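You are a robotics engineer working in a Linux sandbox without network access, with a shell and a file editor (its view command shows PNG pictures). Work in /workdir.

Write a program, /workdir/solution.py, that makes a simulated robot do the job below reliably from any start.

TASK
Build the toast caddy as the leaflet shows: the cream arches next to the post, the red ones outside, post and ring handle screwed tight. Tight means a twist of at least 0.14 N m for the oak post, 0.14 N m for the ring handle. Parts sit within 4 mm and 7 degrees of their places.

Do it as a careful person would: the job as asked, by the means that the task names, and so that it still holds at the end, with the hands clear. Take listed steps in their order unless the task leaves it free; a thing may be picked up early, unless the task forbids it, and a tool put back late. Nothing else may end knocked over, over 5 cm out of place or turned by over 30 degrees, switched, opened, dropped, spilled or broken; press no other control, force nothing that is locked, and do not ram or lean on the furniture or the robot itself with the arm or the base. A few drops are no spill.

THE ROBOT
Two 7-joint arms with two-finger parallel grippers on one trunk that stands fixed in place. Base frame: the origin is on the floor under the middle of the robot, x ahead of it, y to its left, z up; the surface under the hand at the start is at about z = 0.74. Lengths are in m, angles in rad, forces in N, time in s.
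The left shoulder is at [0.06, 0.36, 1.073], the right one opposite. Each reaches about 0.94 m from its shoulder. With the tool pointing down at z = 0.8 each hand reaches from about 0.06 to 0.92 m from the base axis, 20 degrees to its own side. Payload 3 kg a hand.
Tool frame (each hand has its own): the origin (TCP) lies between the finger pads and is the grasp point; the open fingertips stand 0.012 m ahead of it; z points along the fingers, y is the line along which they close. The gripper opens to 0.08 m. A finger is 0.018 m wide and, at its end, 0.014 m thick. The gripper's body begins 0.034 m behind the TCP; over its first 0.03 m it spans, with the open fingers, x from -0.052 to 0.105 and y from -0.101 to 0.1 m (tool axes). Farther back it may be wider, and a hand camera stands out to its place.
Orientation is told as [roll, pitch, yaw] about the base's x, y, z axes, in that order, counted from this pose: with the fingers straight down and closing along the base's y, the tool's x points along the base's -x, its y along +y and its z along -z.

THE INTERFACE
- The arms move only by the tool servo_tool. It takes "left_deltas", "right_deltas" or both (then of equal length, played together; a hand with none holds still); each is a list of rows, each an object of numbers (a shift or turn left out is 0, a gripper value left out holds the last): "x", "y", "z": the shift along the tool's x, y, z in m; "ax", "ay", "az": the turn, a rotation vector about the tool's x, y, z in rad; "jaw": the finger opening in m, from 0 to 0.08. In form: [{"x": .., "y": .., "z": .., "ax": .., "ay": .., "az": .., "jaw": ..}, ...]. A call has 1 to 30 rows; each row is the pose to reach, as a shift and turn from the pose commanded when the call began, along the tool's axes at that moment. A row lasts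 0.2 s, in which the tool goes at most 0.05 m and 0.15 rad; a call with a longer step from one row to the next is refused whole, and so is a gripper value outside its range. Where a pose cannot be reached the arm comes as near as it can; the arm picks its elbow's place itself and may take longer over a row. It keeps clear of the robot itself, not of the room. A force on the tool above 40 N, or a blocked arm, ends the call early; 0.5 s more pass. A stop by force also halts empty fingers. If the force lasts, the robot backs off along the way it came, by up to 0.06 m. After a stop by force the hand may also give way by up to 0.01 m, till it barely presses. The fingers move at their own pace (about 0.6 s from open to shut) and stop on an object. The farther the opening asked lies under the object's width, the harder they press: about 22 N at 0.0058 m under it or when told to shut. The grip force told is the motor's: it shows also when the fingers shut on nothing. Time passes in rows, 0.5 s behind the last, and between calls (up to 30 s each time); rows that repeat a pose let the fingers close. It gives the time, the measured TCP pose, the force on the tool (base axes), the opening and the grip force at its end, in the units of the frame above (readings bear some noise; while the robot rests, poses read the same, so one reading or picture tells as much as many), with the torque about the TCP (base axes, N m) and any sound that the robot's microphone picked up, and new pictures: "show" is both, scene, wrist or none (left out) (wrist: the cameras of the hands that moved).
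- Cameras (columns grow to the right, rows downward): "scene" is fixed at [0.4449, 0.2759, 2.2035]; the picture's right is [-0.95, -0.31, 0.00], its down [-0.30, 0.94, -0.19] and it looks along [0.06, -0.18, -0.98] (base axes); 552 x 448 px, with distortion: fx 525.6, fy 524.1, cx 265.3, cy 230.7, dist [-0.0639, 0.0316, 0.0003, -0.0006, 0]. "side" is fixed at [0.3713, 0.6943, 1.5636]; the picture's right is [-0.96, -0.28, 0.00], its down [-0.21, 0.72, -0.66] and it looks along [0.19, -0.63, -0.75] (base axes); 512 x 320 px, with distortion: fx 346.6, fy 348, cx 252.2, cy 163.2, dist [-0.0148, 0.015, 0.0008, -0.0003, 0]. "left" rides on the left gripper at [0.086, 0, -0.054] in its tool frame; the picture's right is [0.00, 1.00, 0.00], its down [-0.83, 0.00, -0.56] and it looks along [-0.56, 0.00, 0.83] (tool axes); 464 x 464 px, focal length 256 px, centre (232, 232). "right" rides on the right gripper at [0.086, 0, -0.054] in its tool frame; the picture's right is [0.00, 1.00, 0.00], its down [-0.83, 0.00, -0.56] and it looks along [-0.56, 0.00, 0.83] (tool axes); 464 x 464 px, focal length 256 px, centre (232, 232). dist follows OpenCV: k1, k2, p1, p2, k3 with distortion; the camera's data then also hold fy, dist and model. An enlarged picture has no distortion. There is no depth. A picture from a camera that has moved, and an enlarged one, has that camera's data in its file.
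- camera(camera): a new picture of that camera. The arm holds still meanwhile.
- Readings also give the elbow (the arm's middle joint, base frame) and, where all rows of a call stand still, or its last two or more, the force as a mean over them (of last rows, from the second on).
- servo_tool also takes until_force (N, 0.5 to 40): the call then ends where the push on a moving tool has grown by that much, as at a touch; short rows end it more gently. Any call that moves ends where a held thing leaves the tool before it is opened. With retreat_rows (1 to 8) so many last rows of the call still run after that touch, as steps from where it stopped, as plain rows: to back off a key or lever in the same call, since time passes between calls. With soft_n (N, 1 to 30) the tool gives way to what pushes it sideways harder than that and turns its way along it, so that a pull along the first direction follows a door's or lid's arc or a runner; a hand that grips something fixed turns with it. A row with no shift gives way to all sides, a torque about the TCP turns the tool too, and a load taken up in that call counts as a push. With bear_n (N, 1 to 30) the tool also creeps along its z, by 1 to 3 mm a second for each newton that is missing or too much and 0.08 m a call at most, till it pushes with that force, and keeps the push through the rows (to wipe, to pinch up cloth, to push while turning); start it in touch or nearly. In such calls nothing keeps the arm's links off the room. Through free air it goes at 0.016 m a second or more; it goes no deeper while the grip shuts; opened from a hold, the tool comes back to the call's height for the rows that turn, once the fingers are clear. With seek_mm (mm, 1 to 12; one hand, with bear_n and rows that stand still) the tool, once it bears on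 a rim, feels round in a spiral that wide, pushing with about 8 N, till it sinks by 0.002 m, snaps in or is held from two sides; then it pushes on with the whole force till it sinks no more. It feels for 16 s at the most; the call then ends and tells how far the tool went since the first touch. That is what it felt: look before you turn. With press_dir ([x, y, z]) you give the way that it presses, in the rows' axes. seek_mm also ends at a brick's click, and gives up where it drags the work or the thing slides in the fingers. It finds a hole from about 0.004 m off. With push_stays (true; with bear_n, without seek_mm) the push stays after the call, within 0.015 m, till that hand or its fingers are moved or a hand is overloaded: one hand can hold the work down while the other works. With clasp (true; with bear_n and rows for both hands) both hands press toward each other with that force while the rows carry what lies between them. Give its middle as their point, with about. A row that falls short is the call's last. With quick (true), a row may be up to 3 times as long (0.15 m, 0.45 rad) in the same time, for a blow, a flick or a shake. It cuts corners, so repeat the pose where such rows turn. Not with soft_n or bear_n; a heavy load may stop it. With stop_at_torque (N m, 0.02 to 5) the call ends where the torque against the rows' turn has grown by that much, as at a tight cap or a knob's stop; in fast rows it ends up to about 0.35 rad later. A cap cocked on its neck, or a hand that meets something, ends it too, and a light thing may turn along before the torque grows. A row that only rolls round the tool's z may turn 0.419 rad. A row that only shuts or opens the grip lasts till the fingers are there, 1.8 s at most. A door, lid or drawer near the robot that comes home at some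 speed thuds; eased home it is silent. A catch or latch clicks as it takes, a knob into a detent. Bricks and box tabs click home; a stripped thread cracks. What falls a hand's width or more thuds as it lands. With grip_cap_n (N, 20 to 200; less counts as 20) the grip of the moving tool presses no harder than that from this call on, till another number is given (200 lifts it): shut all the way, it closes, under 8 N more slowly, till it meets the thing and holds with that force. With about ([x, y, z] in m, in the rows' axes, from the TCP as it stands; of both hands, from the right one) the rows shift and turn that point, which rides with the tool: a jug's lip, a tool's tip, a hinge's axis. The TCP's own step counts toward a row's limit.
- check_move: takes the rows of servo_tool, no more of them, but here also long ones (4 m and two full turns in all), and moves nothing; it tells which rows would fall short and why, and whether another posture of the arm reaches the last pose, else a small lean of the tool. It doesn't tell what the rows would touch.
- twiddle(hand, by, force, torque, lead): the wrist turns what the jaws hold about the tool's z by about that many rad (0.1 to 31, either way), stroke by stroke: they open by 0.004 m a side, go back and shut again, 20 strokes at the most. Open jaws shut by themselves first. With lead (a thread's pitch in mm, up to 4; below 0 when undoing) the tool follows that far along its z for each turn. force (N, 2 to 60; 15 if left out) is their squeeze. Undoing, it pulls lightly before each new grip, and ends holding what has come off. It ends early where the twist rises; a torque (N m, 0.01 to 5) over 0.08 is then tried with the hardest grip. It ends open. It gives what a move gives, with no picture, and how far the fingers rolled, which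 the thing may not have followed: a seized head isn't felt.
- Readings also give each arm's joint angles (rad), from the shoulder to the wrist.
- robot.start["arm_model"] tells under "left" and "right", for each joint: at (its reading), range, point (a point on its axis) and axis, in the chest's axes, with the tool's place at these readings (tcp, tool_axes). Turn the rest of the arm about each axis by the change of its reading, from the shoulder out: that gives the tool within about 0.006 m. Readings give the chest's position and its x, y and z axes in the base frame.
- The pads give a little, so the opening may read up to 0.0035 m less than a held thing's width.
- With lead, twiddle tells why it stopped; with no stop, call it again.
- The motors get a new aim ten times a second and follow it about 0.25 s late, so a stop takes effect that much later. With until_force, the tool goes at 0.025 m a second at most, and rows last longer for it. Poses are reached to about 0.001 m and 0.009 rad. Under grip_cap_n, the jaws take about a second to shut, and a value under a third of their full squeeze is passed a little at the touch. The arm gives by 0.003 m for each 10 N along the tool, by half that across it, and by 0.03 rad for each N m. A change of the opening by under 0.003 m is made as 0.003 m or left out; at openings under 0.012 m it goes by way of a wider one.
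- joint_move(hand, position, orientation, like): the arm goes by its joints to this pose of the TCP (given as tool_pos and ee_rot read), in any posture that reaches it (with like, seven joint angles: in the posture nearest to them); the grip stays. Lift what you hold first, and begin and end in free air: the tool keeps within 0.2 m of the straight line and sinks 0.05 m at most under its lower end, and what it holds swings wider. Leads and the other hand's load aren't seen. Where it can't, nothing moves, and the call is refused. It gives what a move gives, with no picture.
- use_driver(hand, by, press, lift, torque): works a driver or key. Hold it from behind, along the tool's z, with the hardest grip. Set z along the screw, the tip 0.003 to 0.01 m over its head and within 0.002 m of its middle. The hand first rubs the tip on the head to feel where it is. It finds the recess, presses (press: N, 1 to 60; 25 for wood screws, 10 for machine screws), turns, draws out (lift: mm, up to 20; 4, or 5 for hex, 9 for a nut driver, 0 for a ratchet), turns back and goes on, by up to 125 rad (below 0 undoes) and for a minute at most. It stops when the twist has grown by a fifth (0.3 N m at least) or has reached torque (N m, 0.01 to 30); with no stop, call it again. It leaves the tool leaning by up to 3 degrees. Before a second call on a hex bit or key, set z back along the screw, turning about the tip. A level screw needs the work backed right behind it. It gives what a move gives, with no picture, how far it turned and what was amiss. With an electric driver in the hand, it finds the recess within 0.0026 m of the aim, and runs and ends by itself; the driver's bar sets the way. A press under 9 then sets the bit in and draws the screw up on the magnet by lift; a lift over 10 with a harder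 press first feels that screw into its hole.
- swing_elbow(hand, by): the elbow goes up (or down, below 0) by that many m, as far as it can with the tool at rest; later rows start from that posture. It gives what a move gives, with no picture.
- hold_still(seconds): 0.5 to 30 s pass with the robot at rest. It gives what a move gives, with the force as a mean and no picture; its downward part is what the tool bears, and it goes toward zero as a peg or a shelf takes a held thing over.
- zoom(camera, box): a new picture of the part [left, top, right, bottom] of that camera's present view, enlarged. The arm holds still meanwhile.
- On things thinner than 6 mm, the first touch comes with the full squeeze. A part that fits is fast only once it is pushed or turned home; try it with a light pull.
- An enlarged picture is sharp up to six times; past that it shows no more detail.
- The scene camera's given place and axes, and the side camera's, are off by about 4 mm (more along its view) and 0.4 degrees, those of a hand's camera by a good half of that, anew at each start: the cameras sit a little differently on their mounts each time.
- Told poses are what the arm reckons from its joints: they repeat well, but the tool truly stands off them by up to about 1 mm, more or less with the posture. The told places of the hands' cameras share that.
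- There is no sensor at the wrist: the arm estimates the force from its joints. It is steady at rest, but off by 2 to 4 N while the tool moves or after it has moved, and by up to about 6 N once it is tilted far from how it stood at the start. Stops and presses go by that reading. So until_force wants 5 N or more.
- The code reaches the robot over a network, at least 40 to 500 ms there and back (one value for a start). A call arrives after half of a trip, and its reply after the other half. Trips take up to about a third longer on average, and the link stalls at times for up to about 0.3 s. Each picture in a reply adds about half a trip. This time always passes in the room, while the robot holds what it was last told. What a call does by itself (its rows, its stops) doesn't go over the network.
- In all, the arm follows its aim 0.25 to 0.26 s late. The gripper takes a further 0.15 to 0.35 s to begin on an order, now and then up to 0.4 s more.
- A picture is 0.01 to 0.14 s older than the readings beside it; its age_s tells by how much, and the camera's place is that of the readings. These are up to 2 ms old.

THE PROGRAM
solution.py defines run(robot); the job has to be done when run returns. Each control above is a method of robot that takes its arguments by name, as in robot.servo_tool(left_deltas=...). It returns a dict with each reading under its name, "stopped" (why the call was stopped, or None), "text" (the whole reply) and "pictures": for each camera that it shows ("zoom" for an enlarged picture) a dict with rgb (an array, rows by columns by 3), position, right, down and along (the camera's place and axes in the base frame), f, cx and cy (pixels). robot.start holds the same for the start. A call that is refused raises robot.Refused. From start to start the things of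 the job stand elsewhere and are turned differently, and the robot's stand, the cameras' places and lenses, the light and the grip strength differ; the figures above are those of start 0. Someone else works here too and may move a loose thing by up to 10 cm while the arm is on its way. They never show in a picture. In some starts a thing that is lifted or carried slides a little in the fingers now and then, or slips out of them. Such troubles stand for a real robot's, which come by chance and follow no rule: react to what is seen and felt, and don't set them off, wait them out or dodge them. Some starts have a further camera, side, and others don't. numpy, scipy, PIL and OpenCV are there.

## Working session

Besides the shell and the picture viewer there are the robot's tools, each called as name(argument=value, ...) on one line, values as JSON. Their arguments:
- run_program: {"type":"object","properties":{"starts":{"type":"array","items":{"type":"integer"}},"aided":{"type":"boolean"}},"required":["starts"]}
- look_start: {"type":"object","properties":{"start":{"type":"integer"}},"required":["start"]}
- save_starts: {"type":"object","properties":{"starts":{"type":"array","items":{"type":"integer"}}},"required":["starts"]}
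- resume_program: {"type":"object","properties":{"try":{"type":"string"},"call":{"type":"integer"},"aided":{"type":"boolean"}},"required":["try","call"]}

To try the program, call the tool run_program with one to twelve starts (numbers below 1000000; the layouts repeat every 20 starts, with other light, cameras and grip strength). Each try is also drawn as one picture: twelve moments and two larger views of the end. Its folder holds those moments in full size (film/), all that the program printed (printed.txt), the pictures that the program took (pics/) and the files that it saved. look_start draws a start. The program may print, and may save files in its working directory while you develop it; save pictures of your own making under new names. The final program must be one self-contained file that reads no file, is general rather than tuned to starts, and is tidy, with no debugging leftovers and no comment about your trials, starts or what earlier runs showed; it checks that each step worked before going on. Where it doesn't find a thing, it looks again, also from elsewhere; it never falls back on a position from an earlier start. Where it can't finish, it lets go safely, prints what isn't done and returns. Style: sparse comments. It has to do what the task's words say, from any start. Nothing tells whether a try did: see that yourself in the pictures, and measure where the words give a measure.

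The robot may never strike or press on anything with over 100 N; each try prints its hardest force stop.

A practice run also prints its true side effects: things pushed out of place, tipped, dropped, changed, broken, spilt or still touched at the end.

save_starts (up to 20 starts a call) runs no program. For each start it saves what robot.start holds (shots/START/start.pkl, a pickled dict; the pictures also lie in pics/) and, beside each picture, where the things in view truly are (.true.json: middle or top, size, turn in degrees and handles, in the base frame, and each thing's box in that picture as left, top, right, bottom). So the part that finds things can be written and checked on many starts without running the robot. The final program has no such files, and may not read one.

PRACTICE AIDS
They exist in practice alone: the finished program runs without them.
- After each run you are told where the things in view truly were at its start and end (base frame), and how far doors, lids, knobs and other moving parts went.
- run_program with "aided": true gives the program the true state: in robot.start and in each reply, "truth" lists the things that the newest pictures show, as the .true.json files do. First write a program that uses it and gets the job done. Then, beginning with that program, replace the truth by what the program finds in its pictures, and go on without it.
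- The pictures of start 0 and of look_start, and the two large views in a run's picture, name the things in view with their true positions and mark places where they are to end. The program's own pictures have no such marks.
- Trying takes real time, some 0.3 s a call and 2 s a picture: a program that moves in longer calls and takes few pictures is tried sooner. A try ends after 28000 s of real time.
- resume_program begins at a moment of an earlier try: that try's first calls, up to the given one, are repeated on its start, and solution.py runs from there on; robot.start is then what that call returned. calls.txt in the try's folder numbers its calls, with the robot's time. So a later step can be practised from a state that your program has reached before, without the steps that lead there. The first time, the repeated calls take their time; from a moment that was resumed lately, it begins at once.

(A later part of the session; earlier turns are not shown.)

```bash
cd /workdir/dev; cat p2.py
```

```text
# ---------------------------------------------------------------- shapes, as lists of convex pieces

def box(x, y, z):
    return np.array([[a, b, c] for a in x for b in y for c in z], float)


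def circle(r, z, n=32):
    a = np.arange(n) * 2 * np.pi / n
    return np.c_[r * np.cos(a), r * np.sin(a), np.full(n, z)]


def cylinder(r, z0, z1):
    return np.r_[circle(r, z0), circle(r, z1)]


def rounded(x, y, r, z):
    corner = circle(r, z, 16)
    return np.concatenate([corner[(4 * k + np.arange(5)) % 16] + [sx * (x - r), sy * (y - r), 0]
                           for k, (sx, sy) in enumerate(((1, 1), (-1, 1), (-1, -1), (1, -1)))])


def chain(sections):
    return [np.r_[a, b] for a, b in zip(sections, sections[1:])]


def arch_pieces(height):
    def section(c, s, z):
        return np.array([[a * c, y, z + b * s] for a, b in ((0.059, 0.047), (0.045, 0.033)) for y in (-0.0025, 0.0025)])
    bow = [section(np.cos(a), np.sin(a), height - 0.047) for a in np.linspace(0, np.pi, 15)]
    return chain([section(1, 0, 0), *bow, section(-1, 0, 0)])


def ring_pieces():
    tube = circle(0.0037, 0, 10) + [0.022, 0, 0]
    return chain([apply(shift(z=0.040) @ ry(a), tube) for a in np.linspace(0, 2 * np.pi, 21)])


def finger_pieces(width):
    pieces = []
    for s in (1, -1):
        def section(half, inner, outer, z):
            return box((-half, half), (s * (width / 2 + inner), s * (width / 2 + outer)), (z,))
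        pieces += chain([section(0.009, 0, 0.014, 0.012), section(0.009, 0, 0.014, -0.007)])
        pieces += chain([section(0.0105, 0.008, 0.0145, -0.007), section(0.0105, 0.012, 0.025, -0.025),
                         section(0.0105, 0.006, 0.025, -0.036)])
    return pieces


PALM = [box((-0.021, 0.021), (-0.101, 0.101), (-0.034, -0.11)), box((-0.052, -0.02), (-0.015, 0.015), (-0.04, -0.078)),
        box((0.068, 0.106), (-0.014, 0.014), (-0.034, -0.075)), box((0.03, 0.08), (-0.006, 0.006), (-0.06, -0.1)),
        cylinder(0.046, -0.1, -0.25), box((-0.06, 0.06), (-0.09, 0.09), (-0.11, -0.16))]


def moved(pieces, T):
    return [apply(T, piece) for piece in pieces]


def cloud(pieces, spacing, count=4000):
    """Points spread through convex pieces, about so far apart."""
    rng, points = np.random.default_rng(0), []
    for piece in pieces:
        corners = piece[rng.integers(len(piece), size=(count, 3))]
        inner = np.einsum("nk,nkd->nd", rng.dirichlet([0.6] * 3, count), corners)
        points.append(np.r_[piece, inner])
    points = np.concatenate(points)
    return points[np.unique(np.round(points / spacing), axis=0, return_index=True)[1]]


class Kind:
    """A sort of thing: pieces with their materials (None: a mirror), sharp rims, and the ways in which it can lie."""

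    def __init__(self, name, pieces, materials, rests, rims=(), spins=2, sure=0.3):
        self.name, self.pieces, self.rests, self.rims, self.sure = name, pieces, rests, rims, sure
        self.spins = [rz(2 * np.pi * k / spins) for k in range(spins)]
        self.materials = [materials] * len(pieces) if isinstance(materials, str) else materials
        corners = np.concatenate(pieces)
        self.centre = (corners.min(0) + corners.max(0)) / 2
        self.radius = np.linalg.norm(corners - self.centre, axis=1).max()
        self.cloud = cloud(pieces, max(0.003, self.radius / 30))
        self.shown = [(piece, material) for piece, material in zip(pieces, self.materials) if material]
        self.samples = {}
        for material in dict.fromkeys(m for _, m in self.shown):
            points = cloud([0.75 * p + 0.25 * p.mean(0) for p, m in self.shown if m == material], 0.002, 300)
            self.samples[material] = np.random.default_rng(0).permutation(points)[:40]


STANDING = [np.eye(4)]
TALL = Kind("cream arch", arch_pieces(0.095), "cream", STANDING + [rx(np.pi / 2)])
LOW = Kind("red arch", arch_pieces(0.074), "red", STANDING + [rx(np.pi / 2)])
POST = Kind("oak post", [cylinder(0.0125, 0, 0.016), cylinder(0.0125, 0.016, 0.112), cylinder(0.003, 0.112, 0.124)],
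            ["brass", "wood", "steel"], STANDING + [rx(np.pi / 2)], [circle(0.0125, 0.112)], 16, 0.11)
TRAY_RIM = rounded(0.037, 0.023, 0.005, 0.015)
TRAY = Kind("crumb tray", [TRAY_RIM, np.r_[TRAY_RIM, TRAY_RIM * [1, 1, 0]]], ["steel", None], STANDING)
BUTTER, JAM = (Kind(name, [np.r_[circle(0.023, 0), circle(0.0251, 0.0009), cylinder(0.026, 0.003, 0.04)]], material, STANDING + [rx(np.pi / 2), rx(np.pi)],
                    [circle(0.0225, 0.04)], 16) for name, material in (("butter pot", "brass"), ("jam pot", "blue")))
BUTTER.samples["brass"] = np.r_[circle(0.0235, 0.018, 20), circle(0.0235, 0.034, 20)]
RING = Kind("ring handle", [cylinder(0.0125, 0, 0.016)] + ring_pieces(), "brass", [rx(1.7)] + STANDING)
ARCHES, SCREWED, HOLLOW = (TALL, LOW), (POST, RING), (TRAY, BUTTER, JAM)
LEAFLET = [np.r_[box((0, 0.193), (-0.21, 0.21), (0,)), box((0.134,), (-0.21, 0.21), (0.265,))]]

# The base's frame lies on the table under the stud, x along the base.
DECK, RAIL, SEAT = 0.012, 0.030, 0.018
SLOTS, TRAY_X, POT_X = (0.040, 0.062, 0.084, 0.106), 0.073, 0.153
BASE_PIECES = [box((-0.188, 0.188), (-0.068, 0.068), (0, DECK))] + [box((-0.12, 0.12), (s * 0.039, s * 0.0645), (DECK, RAIL)) for s in (1, -1)]
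POT_RINGS = [piece + [s * POT_X, 0, 0] for s in (1, -1) for piece in chain([
    apply(rz(a), box((0.0274, 0.031), (0,), (DECK, DECK + 0.008))) for a in np.linspace(0, 2 * np.pi, 17)])]
STUD = [cylinder(0.016, DECK, SEAT), cylinder(0.004, SEAT, RAIL)]


def base_edges():
    """Points on the base's upper edges, and the directions from them onto the bright top faces."""
    points, inward = [], []

    def line(a, b, z, n, toward):
        for p in np.linspace(a, b, n):
            points.append([*p, z])
            inward.append([*toward, 0])

    for sx in (1, -1):
        for sy in (1, -1):
            for x in SLOTS:
                for s in (1, -1):
                    line((sx * x + s * 0.003, sy * 0.047), (sx * x + s * 0.003, sy * 0.057), RAIL, 3, (s, 0))
                    line((sx * x - 0.001, sy * 0.052 + s * 0.0078), (sx * x + 0.001, sy * 0.052 + s * 0.0078), RAIL, 2, (0, s))
            line((sx * 0.008, sy * 0.039), (sx * 0.115, sy * 0.039), RAIL, 6, (0, sy))
            line((sx * 0.12, sy * 0.043), (sx * 0.12, sy * 0.061), RAIL, 3, (-sx, 0))
            line((sx * 0.042, sy * 0.0243), (sx * 0.104, sy * 0.0243), DECK + 0.003, 4, (0, sy))
            line((sx * TRAY_X + sy * 0.0384, -0.018), (sx * TRAY_X + sy * 0.0384, 0.018), DECK + 0.003, 4, (sy, 0))
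        for r, s in ((0.0274, 1), (0.031, -1)):
            for p in circle(1, 0, 20):
                line(p[:2] * r + [sx * POT_X, 0], p[:2] * r + [sx * POT_X, 0], DECK + 0.008, 1, s * p[:2])
    return np.array(points), np.array(inward, float)


BASE_POINTS, BASE_INWARD = base_edges()


# ---------------------------------------------------------------- pictures

# Ranges of log(red / green) and log(green / blue), with the softness of their borders.
MATERIALS = {"wood": (0.13, 0.40, 0.22, 0.62, 0.03), "cream": (-0.07, 0.16, 0.045, 0.26, 0.04),
             "red": (0.36, 3, -0.15, 0.36, 0.04), "steel": (-0.13, 0.09, -0.12, 0.085, 0.02),
             "paper": (-0.06, 0.10, -0.05, 0.16, 0.02), "brass": (-0.3, 0.7, 0.56, 4, 0.04),
             "blue": (-1.5, 0.0, -2, -0.15, 0.03), "teal": (-1, -0.22, -0.14, 0.12, 0.03)}
WOOD = np.array([0.225, 0.33])
FALLEN = np.r_[[0.005] * 3, [0.1] * 3]


def sample(image, uv):
    """Interpolated values at pixel positions; zero outside."""
    grid = (uv.reshape(-1, 2) - 0.5).astype(np.float32)
    count = len(grid)
    grid = np.r_[grid, np.zeros((-count % 1024, 2), np.float32)].reshape(-1, 1024, 2)
    values = cv2.remap(image, np.clip(grid, -9, 9999), None, cv2.INTER_LINEAR)
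    return values.reshape(-1, *image.shape[2:])[:count].reshape(*uv.shape[:-1], *image.shape[2:])


class Sight:
    """What a camera at some pose can see."""

    def __init__(self, lens, f=256.0, middle=(232, 232), shape=(464, 464)):
        self.lens, self.f, self.middle = lens, f, np.array(middle)
        self.depth = np.full(shape, 9, np.float32)
        self.free = np.ones(shape, np.float32)
        self.free[[0, 1, -2, -1]] = self.free[:, [0, 1, -2, -1]] = 0

    def project(self, points, lens=None):
        lens = self.lens if lens is None else lens
        local = (points - lens[:3, 3]) @ lens[:3, :3]
        return local[..., :2] / np.maximum(local[..., 2:], 0.01) * self.f + self.middle

    def scale(self, points):
        """Metres a pixel."""
        return np.maximum((points - self.lens[:3, 3]) @ self.lens[:3, 2], 0.01) / self.f

    def ground(self, uv, z):
        rays = np.c_[(uv - self.middle) / self.f, np.ones(len(uv))] @ self.lens[:3, :3].T
        return self.lens[:3, 3] + rays * ((z - self.lens[2, 3]) / np.minimum(rays[:, 2], -0.05))[:, None]

    def draw(self, pieces):
        """Depth picture of convex pieces, each at the depth of its middle."""
        image = np.full(self.free.shape, 9, np.float32)
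        depths = [float((piece.mean(0) - self.lens[:3, 3]) @ self.lens[:3, 2]) for piece in pieces]
        for depth, piece in sorted(zip(depths, pieces), key=lambda item: -item[0]):
            if depth > 0.02:
                hull = cv2.convexHull(np.clip((self.project(piece) - 0.5) * 16, -1e5, 1e5).astype(np.int32))
                cv2.fillConvexPoly(image, hull, depth, shift=4)
        return image

    def grown(self, pieces, margin):
        size = 2 * int(margin * self.f) + 1
        return cv2.erode(self.draw(pieces), np.ones((size, size), np.uint8))

    def hide(self, pieces, margin=0.008):
        self.free = self.free * (self.grown(pieces, margin) > 8)

    def behind(self, pieces):
        """The same view, with these things known to stand in it."""
        other = copy(self)
        other.depth = np.minimum(self.depth, self.grown(pieces, 0.005))
        return other

    def shows(self, points):
        uv = self.project(points)
        return (sample(self.free, uv) > 0.99) & (self.scale(points) * self.f < sample(self.depth, uv))


class View(Sight):
    def __init__(self, picture, arm):
        u, _, vt = np.linalg.svd(np.c_[picture["right"], picture["down"], picture["along"]])
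        self.arm, self.told = arm, pose(picture["position"], u @ vt)
        super().__init__(nudged(self.told, np.zeros(3), arm.mount), picture["f"],
                         (picture["cx"], picture["cy"]), picture["rgb"].shape[:2])
        self.rgb = cv2.GaussianBlur(picture["rgb"].astype(np.float32), (0, 0), 0.7)
        log = np.log(self.rgb + 6)
        self.light = log.mean(2)
        self.tint = log[..., :2] - log[..., 1:]
        self.masks = {}
        palm = box((-0.021, 0.021), (-0.08, 0.08), (-0.033, -0.04))
        self.hide(moved(finger_pieces(arm.width) + [palm], self.told @ inv(LENS)), 0.025)

    def mask(self, material):
        if material == "table" and material not in self.masks:
            top = cv2.erode(np.uint8(self.mask("wood") + self.mask("teal") > 0.5), np.ones((9, 9), np.uint8))
            self.masks[material] = np.zeros_like(self.light)
            if top.any():
                cv2.fillConvexPoly(self.masks[material], cv2.convexHull(cv2.findNonZero(top)), 1)
        if material not in self.masks:
            a0, a1, b0, b1, soft = MATERIALS[material]
            tint = self.tint - self.arm.cast
            inside = np.minimum(tint - [a0, b0], [a1, b1] - tint).min(2)
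            self.masks[material] = np.clip(0.5 + inside / (2 * soft), 0, 1).astype(np.float32)
        return self.masks[material]


def outline(view, kind, T):
    """Points on a thing's outline (in its own frame), their outward normals in the picture, and their materials."""
    lens = inv(T) @ view.lens
    spacing = max(2.5, kind.radius / view.scale(apply(T, kind.centre)) / 14)
    points, normals, materials = [], [], []
    for piece, material in [*kind.shown, *((rim, "") for rim in kind.rims if lens[2, 3] > rim[0, 2] + 0.02)]:
        uv = view.project(piece, lens)
        order = cv2.convexHull(uv.astype(np.float32), returnPoints=False)[:, 0]
        order = np.r_[order, order[0]]
        steps = np.diff(uv[order], axis=0)
        arc = np.r_[0, np.cumsum(np.linalg.norm(steps, axis=1))]
        at = np.linspace(0, arc[-1], int(np.clip(arc[-1] / spacing, 4, 200)) + 1)[:-1] + 1e-6
        k = np.clip(np.searchsorted(arc, at) - 1, 0, len(steps) - 1)
        s = ((at - arc[k]) / np.maximum(arc[k + 1] - arc[k], 1e-9))[:, None]
        points.append(piece[order[k]] * (1 - s) + piece[order[k + 1]] * s)
        normals.append(unit(steps[k] @ [[0, -1], [1, 0]]))
        materials += [material] * len(k)
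    points, normals, materials = np.concatenate(points), np.concatenate(normals), np.array(materials)
    uv = view.project(points, lens)
    outer = sample(view.draw([apply(T, piece) for piece, _ in kind.shown]), uv + 2 * normals) > 6
    keep = (outer | (materials == "")) & view.shows(apply(T, points))
    return points[keep], normals[keep], materials[keep]


def strongest(response, offsets, reach):
    """Place and height of each row's best peak, near ones preferred."""
    peaks = (response[:, 1:-1] >= response[:, :-2]) & (response[:, 1:-1] >= response[:, 2:])
    k = np.argmax(response[:, 1:-1] * peaks * np.exp(-0.7 * (offsets[1:-1] / reach) ** 2), axis=1) + 1
    a, b, c = (response[np.arange(len(k)), k + d] for d in (-1, 0, 1))
    fine = np.clip(0.5 * (a - c) / np.minimum(a - 2 * b + c, -1e-9), -0.5, 0.5)
    return offsets[k] + fine * (offsets[1] - offsets[0]), b * peaks[np.arange(len(k)), k - 1]


def probe(view, world, normals, reach):
    """Pixel positions across edges, their offsets, and the reach in pixels."""
    reach = max(2.0, reach / np.median(view.scale(world)))
    offsets = np.arange(-np.ceil(reach) - 1, np.ceil(reach) + 2)
    return view.project(world)[:, None] + offsets[:, None] * normals[:, None], offsets, reach


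def slope(image, uv, normals):
    along = normals @ [[0, 1.5], [-1.5, 0]]
    return sum(sample(image, uv + (normals + k * along)[:, None]) - sample(image, uv - (normals - k * along)[:, None])
               for k in (-1, 0, 1)) / 3


class Match:
    """Model points with the edge places found for them in one view."""

    def __init__(self, view, points, normals, uv, found, weight):
        self.view, self.points, self.normals, self.weight = view, points, normals, weight
        self.target = uv + found[:, None] * normals

    def misses(self, T, lens=None):
        world = apply(T, self.points)
        return ((self.view.project(world, lens) - self.target) * self.normals).sum(1) * self.view.scale(world)


def match_thing(view, kind, T, reach):
    points, normals, materials = outline(view, kind, T)
    if len(points) < 6:
        return None
    uv, offsets, reach = probe(view, apply(T, points), normals, reach)
    response = np.sqrt(np.linalg.norm(slope(view.rgb, uv, normals), axis=2) / 60)
    for material in set(materials) - {""}:
        own, mask = materials == material, view.mask(material)
< truncated lines 302-321 >
...w, BASE_POINTS[keep], normals, uv[:, len(offsets) // 2], found, np.clip(strength / 25, 0, 1))


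def nudged(T, centre, step):
    return T @ pose(centre + step[:3], turn(step[3:])) @ pose(-centre)


def refine(matcher, views, T, guess, centre, spread, reaches):
    """Fit a pose to edges; spread is how far each freedom (own axes) may be from the guess. Gives the share that fits."""
    D = pose(-centre) @ inv(guess) @ T @ pose(centre)
    x, spread, share = np.r_[D[:3, 3], rotvec(D[:3, :3])], np.array(spread), 0.0
    for reach in reaches:
        matches = [m for m in (matcher(v, nudged(guess, centre, x), reach) for v in views) if m]
        if not matches:
            return T, 0.0
        pixel = np.concatenate([m.view.scale(apply(T, m.points)) for m in matches])
        noise = np.maximum(0.5 * pixel, max(reach / 5, 2e-4))
        weight = np.concatenate([m.weight * min(1, 40 / len(m.weight)) for m in matches])

        def misses(x):
            trial = nudged(guess, centre, x)
            return np.concatenate([m.misses(trial) for m in matches])

        r = misses(x)
        J = np.array([(misses(x + 1e-5 * e) - r) / 1e-5 for e in np.eye(6)]).T
        step = np.zeros(6)
        for k in range(6):
            w = weight / noise ** 2 / (1 + ((r + J @ step) / (noise * max(1.5, 5 - k))) ** 2) ** 2
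            step = -np.linalg.solve((J.T * w) @ J + np.diag(spread ** -2.0), (J.T * w) @ r + x / spread ** 2)
        x = x + step
        strong = np.concatenate([m.weight for m in matches]) > 0.3
        share = np.sum(strong & (np.abs(r + J @ step) < np.maximum(1.2 * pixel, 7e-4))) / max(len(r), 25)
    return nudged(guess, centre, x), share


def fit_base(views, T, spread=(0.005, 0.005, 0.001, 0.002, 0.002, 0.03), reaches=(0.004, 0.002, 0.0012, 0.001)):
    return refine(match_base, views, T, T, np.zeros(3), spread, reaches)


def fit_thing(views, kind, T, spread, reaches=(0.006, 0.004, 0.002, 0.0012), guess=None, centre=None):
    return refine(lambda view, T, reach: match_thing(view, kind, T, reach), views, T, T if guess is None else guess,
                  kind.centre if centre is None else centre, spread, reaches)


def find_base(views):
    """Correlate the base's edges with the pictures, laid flat at the height of each."""
    cell = 0.002
    xs, ys = np.arange(0.15, 1.0, cell), np.arange(-0.55, 0.55, cell)
    grid = np.stack(np.meshgrid(xs, ys, indexing="ij"), -1)
    slopes = {}
    for z in set(BASE_POINTS[:, 2]):
        total, seen = 0, 0
        for view in views:
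            uv = view.project(np.dstack([grid, np.full(grid.shape[:2], TABLE + z)]))
            light = cv2.GaussianBlur(sample(view.light, uv), (0, 0), 0.6)
            free = cv2.erode(sample(view.free, uv), np.ones((5, 5), np.uint8))
            wood = cv2.dilate(sample(view.mask("wood"), uv), np.ones((3, 3), np.uint8))
            total, seen = total + np.tanh(np.array(np.gradient(light)) / 0.15) * free * wood, seen + free
        slopes[z] = (total / np.maximum(seen, 1)).astype(np.float32)
    best, pad = (0, None), 100
    for yaw in np.radians(np.arange(-90, 90, 1.5)):
        cells = np.round(apply(rz(yaw), BASE_POINTS)[:, :2] / cell).astype(int) + pad
        score = np.zeros((len(xs) - 2 * pad, len(ys) - 2 * pad), np.float32)
        for (i, j), z, (a, b, _) in zip(cells, BASE_POINTS[:, 2], apply(rz(yaw), BASE_INWARD)):
            gx, gy = slopes[z][:, i:i + score.shape[0], j:j + score.shape[1]]
            score += np.float32(a) * gx + np.float32(b) * gy
        i, j = np.unravel_index(score.argmax(), score.shape)
        if score[i, j] > best[0]:
            best = score[i, j], shift(xs[i + pad], ys[j + pad], TABLE) @ rz(yaw)
    return fit_base(views, best[1]) if best[0] else (None, 0.0)


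def calibrate(views, base):
    """Find how a hand's camera sits on its mount, from views of the base."""
    arm = views[0].arm
    fits = [fit_base([view], base, (0.005, 0.005, 0.005, 0.01, 0.01, 0.02), (0.006, 0.004, 0.002, 0.0012)) for view in views]
    matches = [match_base(view, T, 0.001) for view, (T, share) in zip(views, fits) if share > 0.3]
    spread = np.r_[[0.003] * 3, [0.005] * 3, 0.01, 0.01, 0.0007, 3e-4, 3e-4, 0.03, ([5e-4] * 3 + [1e-3] * 3) * len(matches)]

    def misses(x):
        steps = (x * spread).reshape(-1, 6)
        T, out = nudged(base, np.zeros(3), steps[1]), [x]
        for m, error in zip(matches, steps[2:]):
            r = m.misses(T, nudged(m.view.told, np.zeros(3), steps[0] + error)) / 3e-4
            out.append(np.sign(r) * np.sqrt(0.4 * m.weight * np.log1p(r ** 2)))
        return np.concatenate(out)

    steps = (least_squares(misses, np.zeros(len(spread))).x * spread).reshape(-1, 6)
    arm.mount = steps[0]
    return nudged(base, np.zeros(3), steps[1]), len(matches)


def find_leaflet(views):
    """The tent's foot is a straight edge between paper and table, of known length."""
    rng = np.random.default_rng(0)
    along = np.linspace(-0.2, 0.2, 17)
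    paper = np.c_[np.full(17, 0.002), along, np.full(17, 0.004)]
    front = paper * [-4, 1, 0]
    ends = box((0, 0.01), (-0.23, -0.222, 0.222, 0.23), (0,))

    def marks(places):
        poses = turns_about(UP, places[:, 2])
        poses[:, :3, 3] = np.c_[places[:, :2], np.full(len(places), TABLE)]
        total = 0
        for view in views:
            a, b, c = (view.project(spread_over(poses, points)) for points in (paper, front, ends))
            edge = sample(view.mask("paper"), a) * sample(view.mask("wood"), b)
            total = total + ((edge - 0.4) * sample(view.free, a) * sample(view.free, b)).sum(1)
            total = total - (sample(view.mask("paper"), c) * sample(view.free, c)).sum(1)
        return total

    places = rng.uniform([0.55, -0.4, -0.6], [1.05, 0.4, 0.6], (30000, 3))
    for size in (1, 0.5, 0.25):
        places = places[np.argsort(-marks(places))[:20]].repeat(100, 0) + rng.normal(0, size, (2000, 3)) * [0.005, 0.03, 0.03]
    score = marks(places)
    x, y, yaw = places[score.argmax()]
    return shift(x, y, TABLE) @ rz(yaw) if score.max() > 4 else None


def poses_from(shifts, turns):
    poses = np.tile(np.eye(4), (*shifts.shape[:-1], 1, 1))
    poses[..., :3, 3], poses[..., :3, :3] = shifts, turn(turns.reshape(-1, 3)).reshape(*turns.shape, 3)
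    return poses


def turns_about(axis, angles):
    return poses_from(np.zeros((len(angles), 3)), np.outer(angles, axis))


def spread_over(poses, points):
    return points @ poses[:, :3, :3].transpose(0, 2, 1) + poses[:, None, :3, 3]


def small_patches(view, kind, material):
    """The material's mask over the table, without areas that are too broad for this kind of thing."""
    mask = view.mask(material) * view.free
    if material == "wood":
        return mask
    broad = 0.08 if kind in HOLLOW else 0.045
    size = int(broad * view.f / (view.lens[2, 3] - TABLE - 0.03)) | 1
    mask = mask - cv2.morphologyEx(cv2.blur(mask, (3, 3)), cv2.MORPH_OPEN, np.ones((size, size), np.uint8))
    return np.maximum(mask, 0) * view.mask("table")


def coverage(views, masks, kind, poses, strict=True):
    """For each pose, how well the thing's inside shows its own colours."""
    score = 1.0
    for material, points in kind.samples.items():
        world, hit, seen = spread_over(poses, points), 0, 0
        for view, own in zip(views, masks):
            shown = view.shows(world)
            hit, seen = hit + (sample(own[material], view.project(world)) * shown).mean(1), seen + shown.mean(1)
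        share = hit / np.maximum(seen, 0.6)
        trim = len(kind.samples) > 1 and material != "wood"
        score = score * (1 - 0.7 * (1 - np.tanh(3 * share)) * np.minimum(seen + strict, 1) if trim else share)
    return score


def proposals(view, masks, kind, rests, rng, tries=3000):
    """Random resting poses that put a point of the thing on a pixel of its colour."""
    for material in (m for m in kind.samples if m != "wood"):
        pixels = np.argwhere(cv2.blur(masks[material], (2, 2)) > 0.6)[:, ::-1] + 0.0
        pixels = pixels[np.all(np.abs(view.ground(pixels, TABLE + 0.02)[:, :2] - [0.6, 0]) < [0.42, 0.8], axis=1)]
        for rest in rests if len(pixels) else ():
            T = turns_about(UP, rng.uniform(-np.pi, np.pi, tries)) @ rest
            T[:, 2, 3] = TABLE - apply(rest, kind.cloud)[:, 2].min() + rng.choice([0, 0.008], tries)
            points = np.einsum("nij,nj->ni", T[:, :3, :3], rng.choice(kind.samples[material], tries)) + T[:, :3, 3]
            T[:, :3, 3] += view.ground(rng.choice(pixels, tries), points[:, 2]) - points
            yield T


def climb(marks, poses, centre, spread, sizes, count):
    """Random search round each pose for a better mark; spread is along and about the pose's own axes."""
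    rng = np.random.default_rng(2)
    for size in sizes:
        steps = rng.normal(0, size, (len(poses), count, 6)) * spread
        steps[:, 0] = 0
        trials = poses[:, None] @ poses_from(centre + steps[..., :3], steps[..., 3:]) @ pose(-centre)
        score = marks(trials.reshape(-1, 4, 4)).reshape(len(poses), count)
        poses = trials[np.arange(len(poses)), score.argmax(1)]
    return poses, score.max(1)


def find(views, kind, rests, count):
    """Resting poses at which things of this kind show, best first, each with a mark from 0 to 1."""
    rng = np.random.default_rng(1)
    masks = [{m: small_patches(view, kind, m) for m in kind.samples} for view in views]
    poses = [T for view, own in zip(views, masks) for T in proposals(view, own, kind, rests, rng)]
    if not poses:
        return []
    poses, marks = np.concatenate(poses), partial(coverage, views, masks, kind)
    score, found = marks(poses), []
    for _ in range(2 * count + 3 * len(rests) + 5):
        if score.max() < 0.2:
            break
        T = poses[score.argmax()]
        near = 0.015 if kind in ARCHES and T[2, 2] > 0.9 else 0.022
        score[(np.linalg.norm(poses[:, :3, 3] - T[:3, 3], axis=1) < near) & (np.abs(poses[:, 2, 2] - T[2, 2]) < 0.5)] = 0
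        upright = np.abs(T[2, :3]) > 0.8
        T = climb(marks, T[None], kind.centre, np.r_[0.08 * kind.radius * ~upright, 0.2 * upright], (1, 0.6, 0.4, 0.25), 200)[0][0]
        T, share = fit_thing(views, kind, T, slack(kind, T), (0.008, 0.005, 0.003))
        usual = abs(T[2, 2] - rests[0][2, 2]) < 0.6
        found.append((share * marks(T[None])[0] * (1 if usual else 0.8), T))
    best = []
    for mark, T in sorted(found, key=lambda item: -item[0]):
        if all(np.linalg.norm(apply(T, kind.centre) - apply(other, kind.centre)) > 0.017 for _, other in best):
            best.append((mark, T))
    return best[:count]


def find_fallen(views, kind, others, near, reach):
    """Poses of any tilt at which the thing shows, with their marks. Starts from the room that has its colours in all views."""
    rng, cell = np.random.default_rng(3), 0.004
    masks = [{m: small_patches(view, kind, m) for m in kind.samples} for view in views]
    low, high = near[:2] - reach, near[:2] + reach
    grid, away = np.mgrid[low[0]:high[0]:cell, low[1]:high[1]:cell, TABLE + 0.002:TABLE + 0.16:cell].transpose(1, 2, 3, 0), {}
    shown, taken = [view.shows(grid) for view in views], np.zeros(grid.shape[:3], bool)

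    def cells(points):
        return tuple(np.moveaxis(np.clip(np.round((points - grid[0, 0, 0]) / cell).astype(int), 0, np.array(taken.shape) - 1), -1, 0))

    taken[cells(others)] = True
    taken = binary_dilation(taken)
    for material in (m for m in kind.samples if m != "wood"):
        hit = sum(sample(own[material], view.project(grid)) * s for view, own, s in zip(views, masks, shown))
        filled = (hit > np.maximum(0.6 * sum(shown), 1.3)) & ~taken
        if filled.any():
            away[material] = distance_transform_edt(~filled) * cell
    if not away:
        return []

    def closeness(poses):
        score = 0
        for material, distances in away.items():
            world = spread_over(poses, kind.samples[material][:24])
            score = score + (np.exp(-distances[cells(world)] / 0.008) * (world[..., 2] > TABLE - 0.004)).mean(1)
        return score

    def marks(poses):
        world = spread_over(poses, kind.cloud[::len(kind.cloud) // 40])
        return coverage(views, masks, kind, poses) * (~taken[cells(world)] & (world[..., 2] > TABLE - 0.004)).mean(1)

    count, material = 30000, next(iter(away))
    poses = turns_about(UP, rng.uniform(-np.pi, np.pi, count)) @ rng.choice(kind.rests, count)
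    poses = poses @ poses_from(np.zeros((count, 3)), rng.normal(0, 1, (count, 3)) * rng.choice([0.05, 0.4, 1.2], (count, 1)))
    poses[:, :3, 3] = rng.choice(grid[away[material] == 0], count)
    poses = poses @ poses_from(-rng.choice(kind.samples[material], count), np.zeros((count, 3)))
    poses = poses[np.argsort(-closeness(poses))[:300]]
    poses, _ = climb(closeness, poses, kind.centre, FALLEN, (2, 1.5, 1, 0.7), 40)
    poses, score = climb(marks, poses, kind.centre, FALLEN, (0.8, 0.5), 20)
    found = []
    for _ in range(12):
        T = poses[score.argmax()]
        alike = np.abs(poses[:, :3, 2] @ T[:3, 2]) > 0.96
        score[alike & (np.linalg.norm(spread_over(poses, kind.centre[None])[:, 0] - apply(T, kind.centre), axis=1) < 0.012)] = 0
        T = climb(marks, T[None], kind.centre, FALLEN, (0.6, 0.4, 0.25), 150)[0][0]
        for way in [T] + [nudged(T, kind.centre, np.r_[0, 0, 0, np.pi, 0, 0])] * (kind in (BUTTER, JAM)):
            if kind is TRAY and way[2, 2] < 0:
                way = nudged(way, TRAY_RIM.mean(0), np.r_[0, 0, 0, np.pi, 0, 0])
            way, share = fit_thing(views, kind, way, FALLEN, (0.007, 0.005, 0.003, 0.002, 0.0012))
            found.append((share * marks(way[None])[0], way))
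    return found


def track(views, kind, guess, spread, centre=None):
    """The pose near a guess at which a thing shows best, with its mark."""
    centre = kind.centre if centre is None else centre
    masks = [{m: view.mask(m) for m in kind.samples} for view in views]

    def marks(poses):
        steps = pose(-centre) @ inv(guess) @ poses @ pose(centre)
        steps = np.c_[steps[:, :3, 3], rotvec(steps[:, :3, :3])] / spread
        return coverage(views, masks, kind, poses, False) - 0.004 * (steps ** 2).sum(1)

    found = []
    for start, trust in ((guess, 1.15), (climb(marks, guess[None], centre, spread, (1.5, 1, 0.6, 0.3), 300)[0][0], 1)):
        T, share = fit_thing(views, kind, start, spread, (0.005, 0.003, 0.002, 0.001, 0.001), guess, centre)
        mark = share * coverage(views, masks, kind, T[None], False)[0]
        found.append((trust * mark * share, mark, T))
    return max(found, key=lambda item: item[0])[1:]


def slack(kind, T):
    """How loosely a resting thing's guess is held in a fit, along and about its own axes."""
    upright = np.abs(T[2, :3]) > 0.8
    held_up = kind in (TALL, LOW, POST) and T[2, 2] > 0.9
    spin = 0.05 if held_up else 0.2
    return np.r_[np.where(upright, 0.003, 0.007), np.where(upright, spin, 0.02 if held_up else 0.12)]
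```

```bash
cd /workdir/dev; cat p3.py; cat dbg.py dr.py
```

```text
# ---------------------------------------------------------------- grasps and clearance

# A grasp is a tool pose in the part's frame. One without a cost only picks up: the other hand must take over.
Grasp = namedtuple("Grasp", "pose width opening cost ease")
Plan = namedtuple("Plan", "score arm part grasp pick fits")


def grasps(point, along, closing, width, opening, costs=(None, None), ease=0.0):
    """A grasp, both ways round."""
    along, closing = np.array(along, float), np.array(closing, float)
    return [Grasp(pose(point, np.c_[np.cross(c, along), c, along]), width, opening, cost, ease)
            for c, cost in zip((closing, -closing), costs)]


def leaning(angle):
    return np.array([np.sin(angle), 0, np.cos(angle)])


def arch_grasps(height):
    def rim(angle):
        t = np.arctan2(0.059 * np.sin(angle), 0.047 * np.cos(angle))
        return np.array([0.059 * np.sin(t), 0, height - 0.047 + 0.047 * np.cos(t)])
    found = []
    for lean, cost in ((0, 0.1), (0.3, 0.1), (0.45, 0), (0.6, 0.1)):
        found += grasps(rim(lean) + 0.002 * leaning(lean), -leaning(lean), (0, 1, 0), 0.005, 0.018, (cost, cost + 0.25))
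    legs = [(np.array([s * 0.059, 0, 0.012]), s * np.pi / 2) for s in (1, -1)]
    for point, angle in [(rim(a), a) for a in (-1.5, -1.1, -0.6, 0, 0.6, 1.1, 1.5)] + legs:
        found += grasps(point - 0.007 * leaning(angle) - [0, 0.008, 0], (0, 1, 0), leaning(angle), 0.014, 0.028)
        for skew in (-0.7, 0, 0.7) if angle > 0 else ():
            found += grasps(point - 0.002 * leaning(angle), -leaning(angle + skew), (0, 1, 0), 0.005, 0.018, ease=0.3)
    return found + grasps((0.052, 0, 0.004), (0, 0, 1), (0, 1, 0), 0.005, 0.018)


def post_grasps():
    found = grasps((0, 0, 0.102), (0, 0, -1), (0, 1, 0), 0.025, 0.045, (0,))
    for z in (0.015, 0.035, 0.055, 0.08, 0.1):
        for lean in (-0.5, 0, 0.5):
            found += grasps((-0.004 - 0.007 * abs(lean), 0, z), leaning(np.pi / 2 + lean), (0, 1, 0), 0.025, 0.04,
                            ease=-abs(lean) - 10 * abs(z - 0.05))
    return found


def ring_grasps():
    found = grasps((0, 0, 0.06), (0, 0, -1), (0, 1, 0), 0.0075, 0.024, (0,))
    found += grasps((0, 0, 0.04), (0, 0, -1), (1, 0, 0), 0.052, 0.072, (0.6,))
    found += grasps((0, -0.003, 0.007), (0, 1, 0), (1, 0, 0), 0.025, 0.042)
    found += grasps((0, -0.003, 0), (0, 1, 0), (1, 0, 0), 0.025, 0.042, ease=-0.5)
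    found += grasps((0, -0.0075, 0.035), (0, 1, 0), (1, 0, 0), 0.052, 0.066, ease=-0.5)
    for angle in (-0.6, 0.6):
        found += grasps((0, -0.0075, 0.04), (0, 1, 0), leaning(np.pi / 2 + angle), 0.052, 0.066, ease=-1)
    for angle in (0.8, 1.57):
        found += grasps((0, 0, 0.004), (0, np.cos(angle), np.sin(angle)), (1, 0, 0), 0.025, 0.042, ease=-1)
    return found + grasps((0.02, 0, 0.04), (-1, 0, 0), (0, 1, 0), 0.0075, 0.024, ease=-1)


def pot_grasps():
    found = grasps((0, 0, 0.034), (0, 0, -1), (0, 1, 0), 0.052, 0.07, (0,))
    found += grasps((0, 0, 0.038), (0, 0, -1), (0, 1, 0), 0.052, 0.062, (0.2,))
    found += grasps((0, 0, 0.034), -leaning(0.35), (0, 1, 0), 0.052, 0.066, (0.5, 0.5))
    found += grasps((0, 0, 0.002), (0, 0, 1), (0, 1, 0), 0.052, 0.07, (None,))
    for z, lean in ((0.009, 0), (0.006, -0.6), (0.02, 0), (0.03, 0.6)):
        found += grasps((-0.002, 0, z), leaning(np.pi / 2 + lean), (0, 1, 0), 0.052, 0.068, ease=-abs(lean) - 20 * z)
    return found + grasps((-0.02, 0, 0.02), (1, 0, 0), (0, 0, 1), 0.04, 0.056, ease=-1)


def tray_grasps():
    found = []
    for x, lean, cost in ((0, 0, 0), (0.015, 0, 0.1), (0.015, 0.3, 0.25), (-0.015, 0.3, 0.3)):
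        found += grasps((x, 0, 0.017 + 0.005 * lean), -leaning(lean), (0, 1, 0), 0.046, 0.06, (cost, cost))
    for lean in (0, 0.3):
        found += grasps((0, 0, 0.018), (0, np.sin(lean), -np.cos(lean)), (1, 0, 0), 0.074, 0.08, ease=-lean)
    for x, lean in ((0, 0), (0.02, 0), (0.02, -0.4)):
        found += grasps((x, 0, -0.002), leaning(lean), (0, 1, 0), 0.046, 0.06)
    found += grasps((0, 0, -0.002), (0, 0, 1), (1, 0, 0), 0.074, 0.08, ease=-0.5)
    for lean in (-0.7, 0, 0.7):
        found += grasps((0.026, 0, 0.0075), -leaning(np.pi / 2 + lean), (0, 1, 0), 0.046, 0.06, ease=-0.5)
        found += grasps((0, 0.012, 0.0075), (0, -np.cos(lean), np.sin(lean)), (1, 0, 0), 0.074, 0.08, ease=-1)
    return found


GRASPS = {TALL: arch_grasps(0.095), LOW: arch_grasps(0.074), BUTTER: pot_grasps(), JAM: pot_grasps(), TRAY: tray_grasps(),
          POST: post_grasps(), RING: ring_grasps()}

# How high over its place a part first meets something, and how high at most it may be let go.
ENTRY = {TALL: (0.018, 0.011), LOW: (0.018, 0.011), TRAY: (0.013, 0.002), BUTTER: (0.008, 0.005), JAM: (0.008, 0.005),
         POST: (0.012, 0.006), RING: (0.012, 0.006)}
RACK = [box((s * 0.039, s * 0.065), (-0.025, 0.025), (0, 0.018)) for s in (1, -1)]
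CLOUDS = {"base": cloud(BASE_PIECES + POT_RINGS + STUD, 0.005), "rack": cloud(RACK, 0.004), "leaflet": cloud(LEAFLET, 0.012, 30000)}


def hand_pieces(width):
    return finger_pieces(width) + PALM


def distance(points, pieces):
    """From the nearest point to the pieces' bounding boxes; below zero inside."""
    low, high = np.array([p.min(0) for p in pieces]), np.array([p.max(0) for p in pieces])
    points = points[np.all((points > low.min(0) - 0.03) & (points < high.max(0) + 0.03), axis=1)]
    d = np.maximum(low - points[:, None], points[:, None] - high)
    return np.min(np.linalg.norm(np.maximum(d, 0), axis=2) + np.minimum(d.max(2), 0), initial=0.03)


def clearance(points, T, width, floor=TABLE):
    """Room round the fingers, and round the rest of the hand."""
    local = apply(inv(T), points)
    fingers = [box((-0.009, 0.009), (s * width / 2, s * (width / 2 + thick)), z) for s in (1, -1)
               for thick, z in ((0.014, (0.012, -0.009)), (0.018, (-0.009, -0.015)), (0.025, (-0.015, -0.036)))]
    tips, body = (apply(T, np.concatenate(pieces))[:, 2].min() - floor for pieces in (fingers, PALM))
    return min(distance(local, fingers), tips + 0.004), min(distance(local, PALM), body - 0.012)


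def rating(arm, points, poses, width, floor=TABLE):
    """How good it is to have the hand at these poses; None if they are blocked or out of reach."""
    if poses[0][2, 2] > -0.55:
        return None
    fingers, body = np.min([clearance(points, T, width, floor) for T in poses], axis=0)
    if fingers < -0.003 or body < 0.001:
        return None
    margin = arm.solve(poses[0])[1]
    if margin < -0.3:
        return None
    return min(fingers, 0.005) * 150 + min(body, 0.016) * 70 + min(margin, 0.4) * 2 - 0.3 * poses[0][2, 2]


def apart(a, b):
    """Room between two sets of spheres."""
    return (np.linalg.norm(a[0][:, None] - b[0], axis=2) - a[1][:, None] - b[1]).min()


def raised(T, z):
    return shift(z=max(0, z - T[2, 3])) @ T


class Part:
    """A part with its pose; known is false from the first touch until it has been seen at rest again."""

    def __init__(self, kind, T):
        self.kind, self.T, self.origin = kind, T, T
        self.known, self.upset, self.tight = True, False, False
        self.turned, self.twists = 0.0, []

    @property
    def centre(self):
        return apply(self.T, self.kind.centre)

    @property
    def points(self):
        return apply(self.T, self.kind.cloud)

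    @property
    def pieces(self):
        return moved(self.kind.pieces, self.T)

    @property
    def floor(self):
        return max(self.points[:, 2].min(), TABLE)



import pickle, time
np.set_printoptions(suppress=True, linewidth=200, precision=1)
SHOTS, LOG, JOB, KEPT, TRUTH = [], [], [], [], [None]
SKIP = (); TW = []; DROP = {}; MOST = 99
_init = Job.__init__
def _new(self, robot):
    _init(self, robot); JOB.append(self); self.drng = np.random.default_rng(int(abs(robot.start["pictures"]["scene"]["position"][0]) * 1e7) + int(robot.start["pictures"]["scene"]["rgb"].sum())); self.due = None; self.drops = 0; self.dropped = {}
Job.__init__ = _new
_vinit = View.__init__
def _vnew(self, picture, arm): _vinit(self, picture, arm); self.raw = picture["rgb"]; self.n = len(SHOTS); SHOTS.append(dict({k: v for k, v in picture.items() if k != "rgb"}, png=cv2.imencode(".png", picture["rgb"])[1], hand=arm.name, tool=arm.tool, width=arm.width, mount=arm.mount, cast=arm.cast, tag="", truth=TRUTH[0]))
View.__init__ = _vnew
def fmt(x):
    if isinstance(x, (float, np.floating)): return f"{x:.2g}" if abs(x) < 1 else f"{x:.1f}"
    if isinstance(x, np.ndarray): return "[" + " ".join(f"{v:.2f}" if np.abs(x).max() <= 1 else f"{v:.1f}" if np.abs(x).max() < 20 else f"{v:.0f}" for v in x.ravel()) + "]"
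    if isinstance(x, (tuple, list)): return "(" + " ".join(map(fmt, x)) + ")"
    return str(x)[:140]
def offsets(D): return D[:3, 3] * 1e3, rotvec(D[:3, :3]) * 1e3
def note(*a, shot=None):
    tag = ""
    if shot:
        for v in shot[0]:
            im = v.raw.copy(); kind, T = shot[1:]
            P = BASE_POINTS[v.shows(apply(T, BASE_POINTS))] if kind is None else outline(v, kind, T)[0]
            for q in v.project(apply(T, P)) if len(P) else (): cv2.circle(im, tuple(int(c) for c in np.clip((q - .5) * 16, -1e5, 1e5)), 14, (255, 0, 255), -1, cv2.LINE_AA, 4)
            cv2.imwrite(f"o{len(LOG):03d}_{v.n}.jpg", im[..., ::-1]); tag += f" #{v.n}"
    LOG.append(f"{len(LOG)} t{JOB[0].state['clock']:.0f} " + " ".join(map(fmt, a)) + tag)
    open("log.txt", "w").write("\n".join(LOG) + "\n")
NAMES = {"cream arch": "tall arch", "red arch": "low arch"}
def keep(job, views, part, near, T):
    true = [t for v in views for t in (SHOTS[v.n]["truth"] or []) if t["name"] == NAMES.get(part.kind.name, part.kind.name)]
    others = [(p.kind.name, p.T) for p in job.parts(part)]
    true = [t for t in true if all(np.linalg.norm(np.array(t["centre"]) - p.centre) > 0.009 for p in job.parts(part) if p.kind is part.kind)]
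    KEPT.append(dict(views=[v.n for v in views], kind=part.kind.name, guess=part.T, near=near, T=T, base=job.base, leaflet=job.leaflet, others=others, racks=job.racks, true=true[:1], line=len(LOG) - 1))
    if true: note("  true", np.array(true[0]["centre"]) * 1e3, "err", round(np.linalg.norm(np.array(true[0]["centre"]) - apply(T, part.kind.centre)) * 1e3), "tilt", true[0]["tilt"], round(np.degrees(np.arccos(np.clip(T[2, 2], -1, 1)))))
    pickle.dump(KEPT, open("kept.pkl", "wb"))
_print = print
def print(*a):
    note("PRINT", *a)
    if "trying again" not in a[0]: _print(*a)
def dump(): pickle.dump(SHOTS, open("data.pkl", "wb"))
def skip(job, kind): return kind.name in SKIP
_call = Job.call
def _c(self, name, **k):
    held = [a for a in self.arms if a.load and a.name + "_deltas" in k]
    if name == "servo_tool" and held and self.due is not None and "until_force" not in k:
        key = held[0].name + "_deltas"; rows = k[key]
        if self.due < len(rows):
            rows = [dict(r) for r in (rows + rows[-1:] * 3)[:min(self.due + 3, 30)]]
            for r in rows[min(self.due, 27):]: r["jaw"] = min(held[0].width + 0.014, 0.08)
            self.state = self.robot.servo_tool(**{key: rows}); self.due = None; self.drops += 1
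            note("DROP", held[0].load.kind.name, held[0].tool[:3, 3] * 1e3)
            self.robot.servo_tool(**{key: [dict(z=0)] * 3})
            k = {key: [dict(jaw=0.0)]}
        else: self.due -= len(rows)
    robot = self.robot
    class Spy:
        def __getattr__(_, n):
            def f(**kk):
                r = getattr(robot, n)(**kk); TRUTH[0] = r.get("truth")
                odd = [l for l in r["text"].split("\n") if not l.startswith(("left_", "right_", "chest", "clock", "truth", "left joints", "right joints")) and "as much as was asked" not in l and not l.startswith("stops so far")]
                if odd and n not in ("zoom", "camera", "check_move"): note("REPLY", n, *odd)
                return r
            return f
    self.robot = Spy()
    try: return _call(self, name, **k)
    finally: self.robot = robot
Job.call = _c
_pick = Job.pick
def _p(self, kind, place):
    self.due = None
    arm = _pick(self, kind, place)
    if self.drops < MOST and not arm.load.upset and self.drng.random() < DROP.get(kind.name, 0):
        goal = raised(self.base @ place @ inv(arm.grip), 0.9)
        self.due = int(self.drng.integers(0, 0.85 * len(arm.path(self.route(arm, goal))) + 1))
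    return arm
Job.pick = _p
_insert = Job.measure
def _i(self, *a): self.due = None; return _insert(self, *a)
Job.measure = _i
DROP = {"oak post": 0.5, "crumb tray": 0.4, "cream arch": 0.3, "red arch": 0.3, "butter pot": 0.5, "jam pot": 0.5, "ring handle": 0.5}
```

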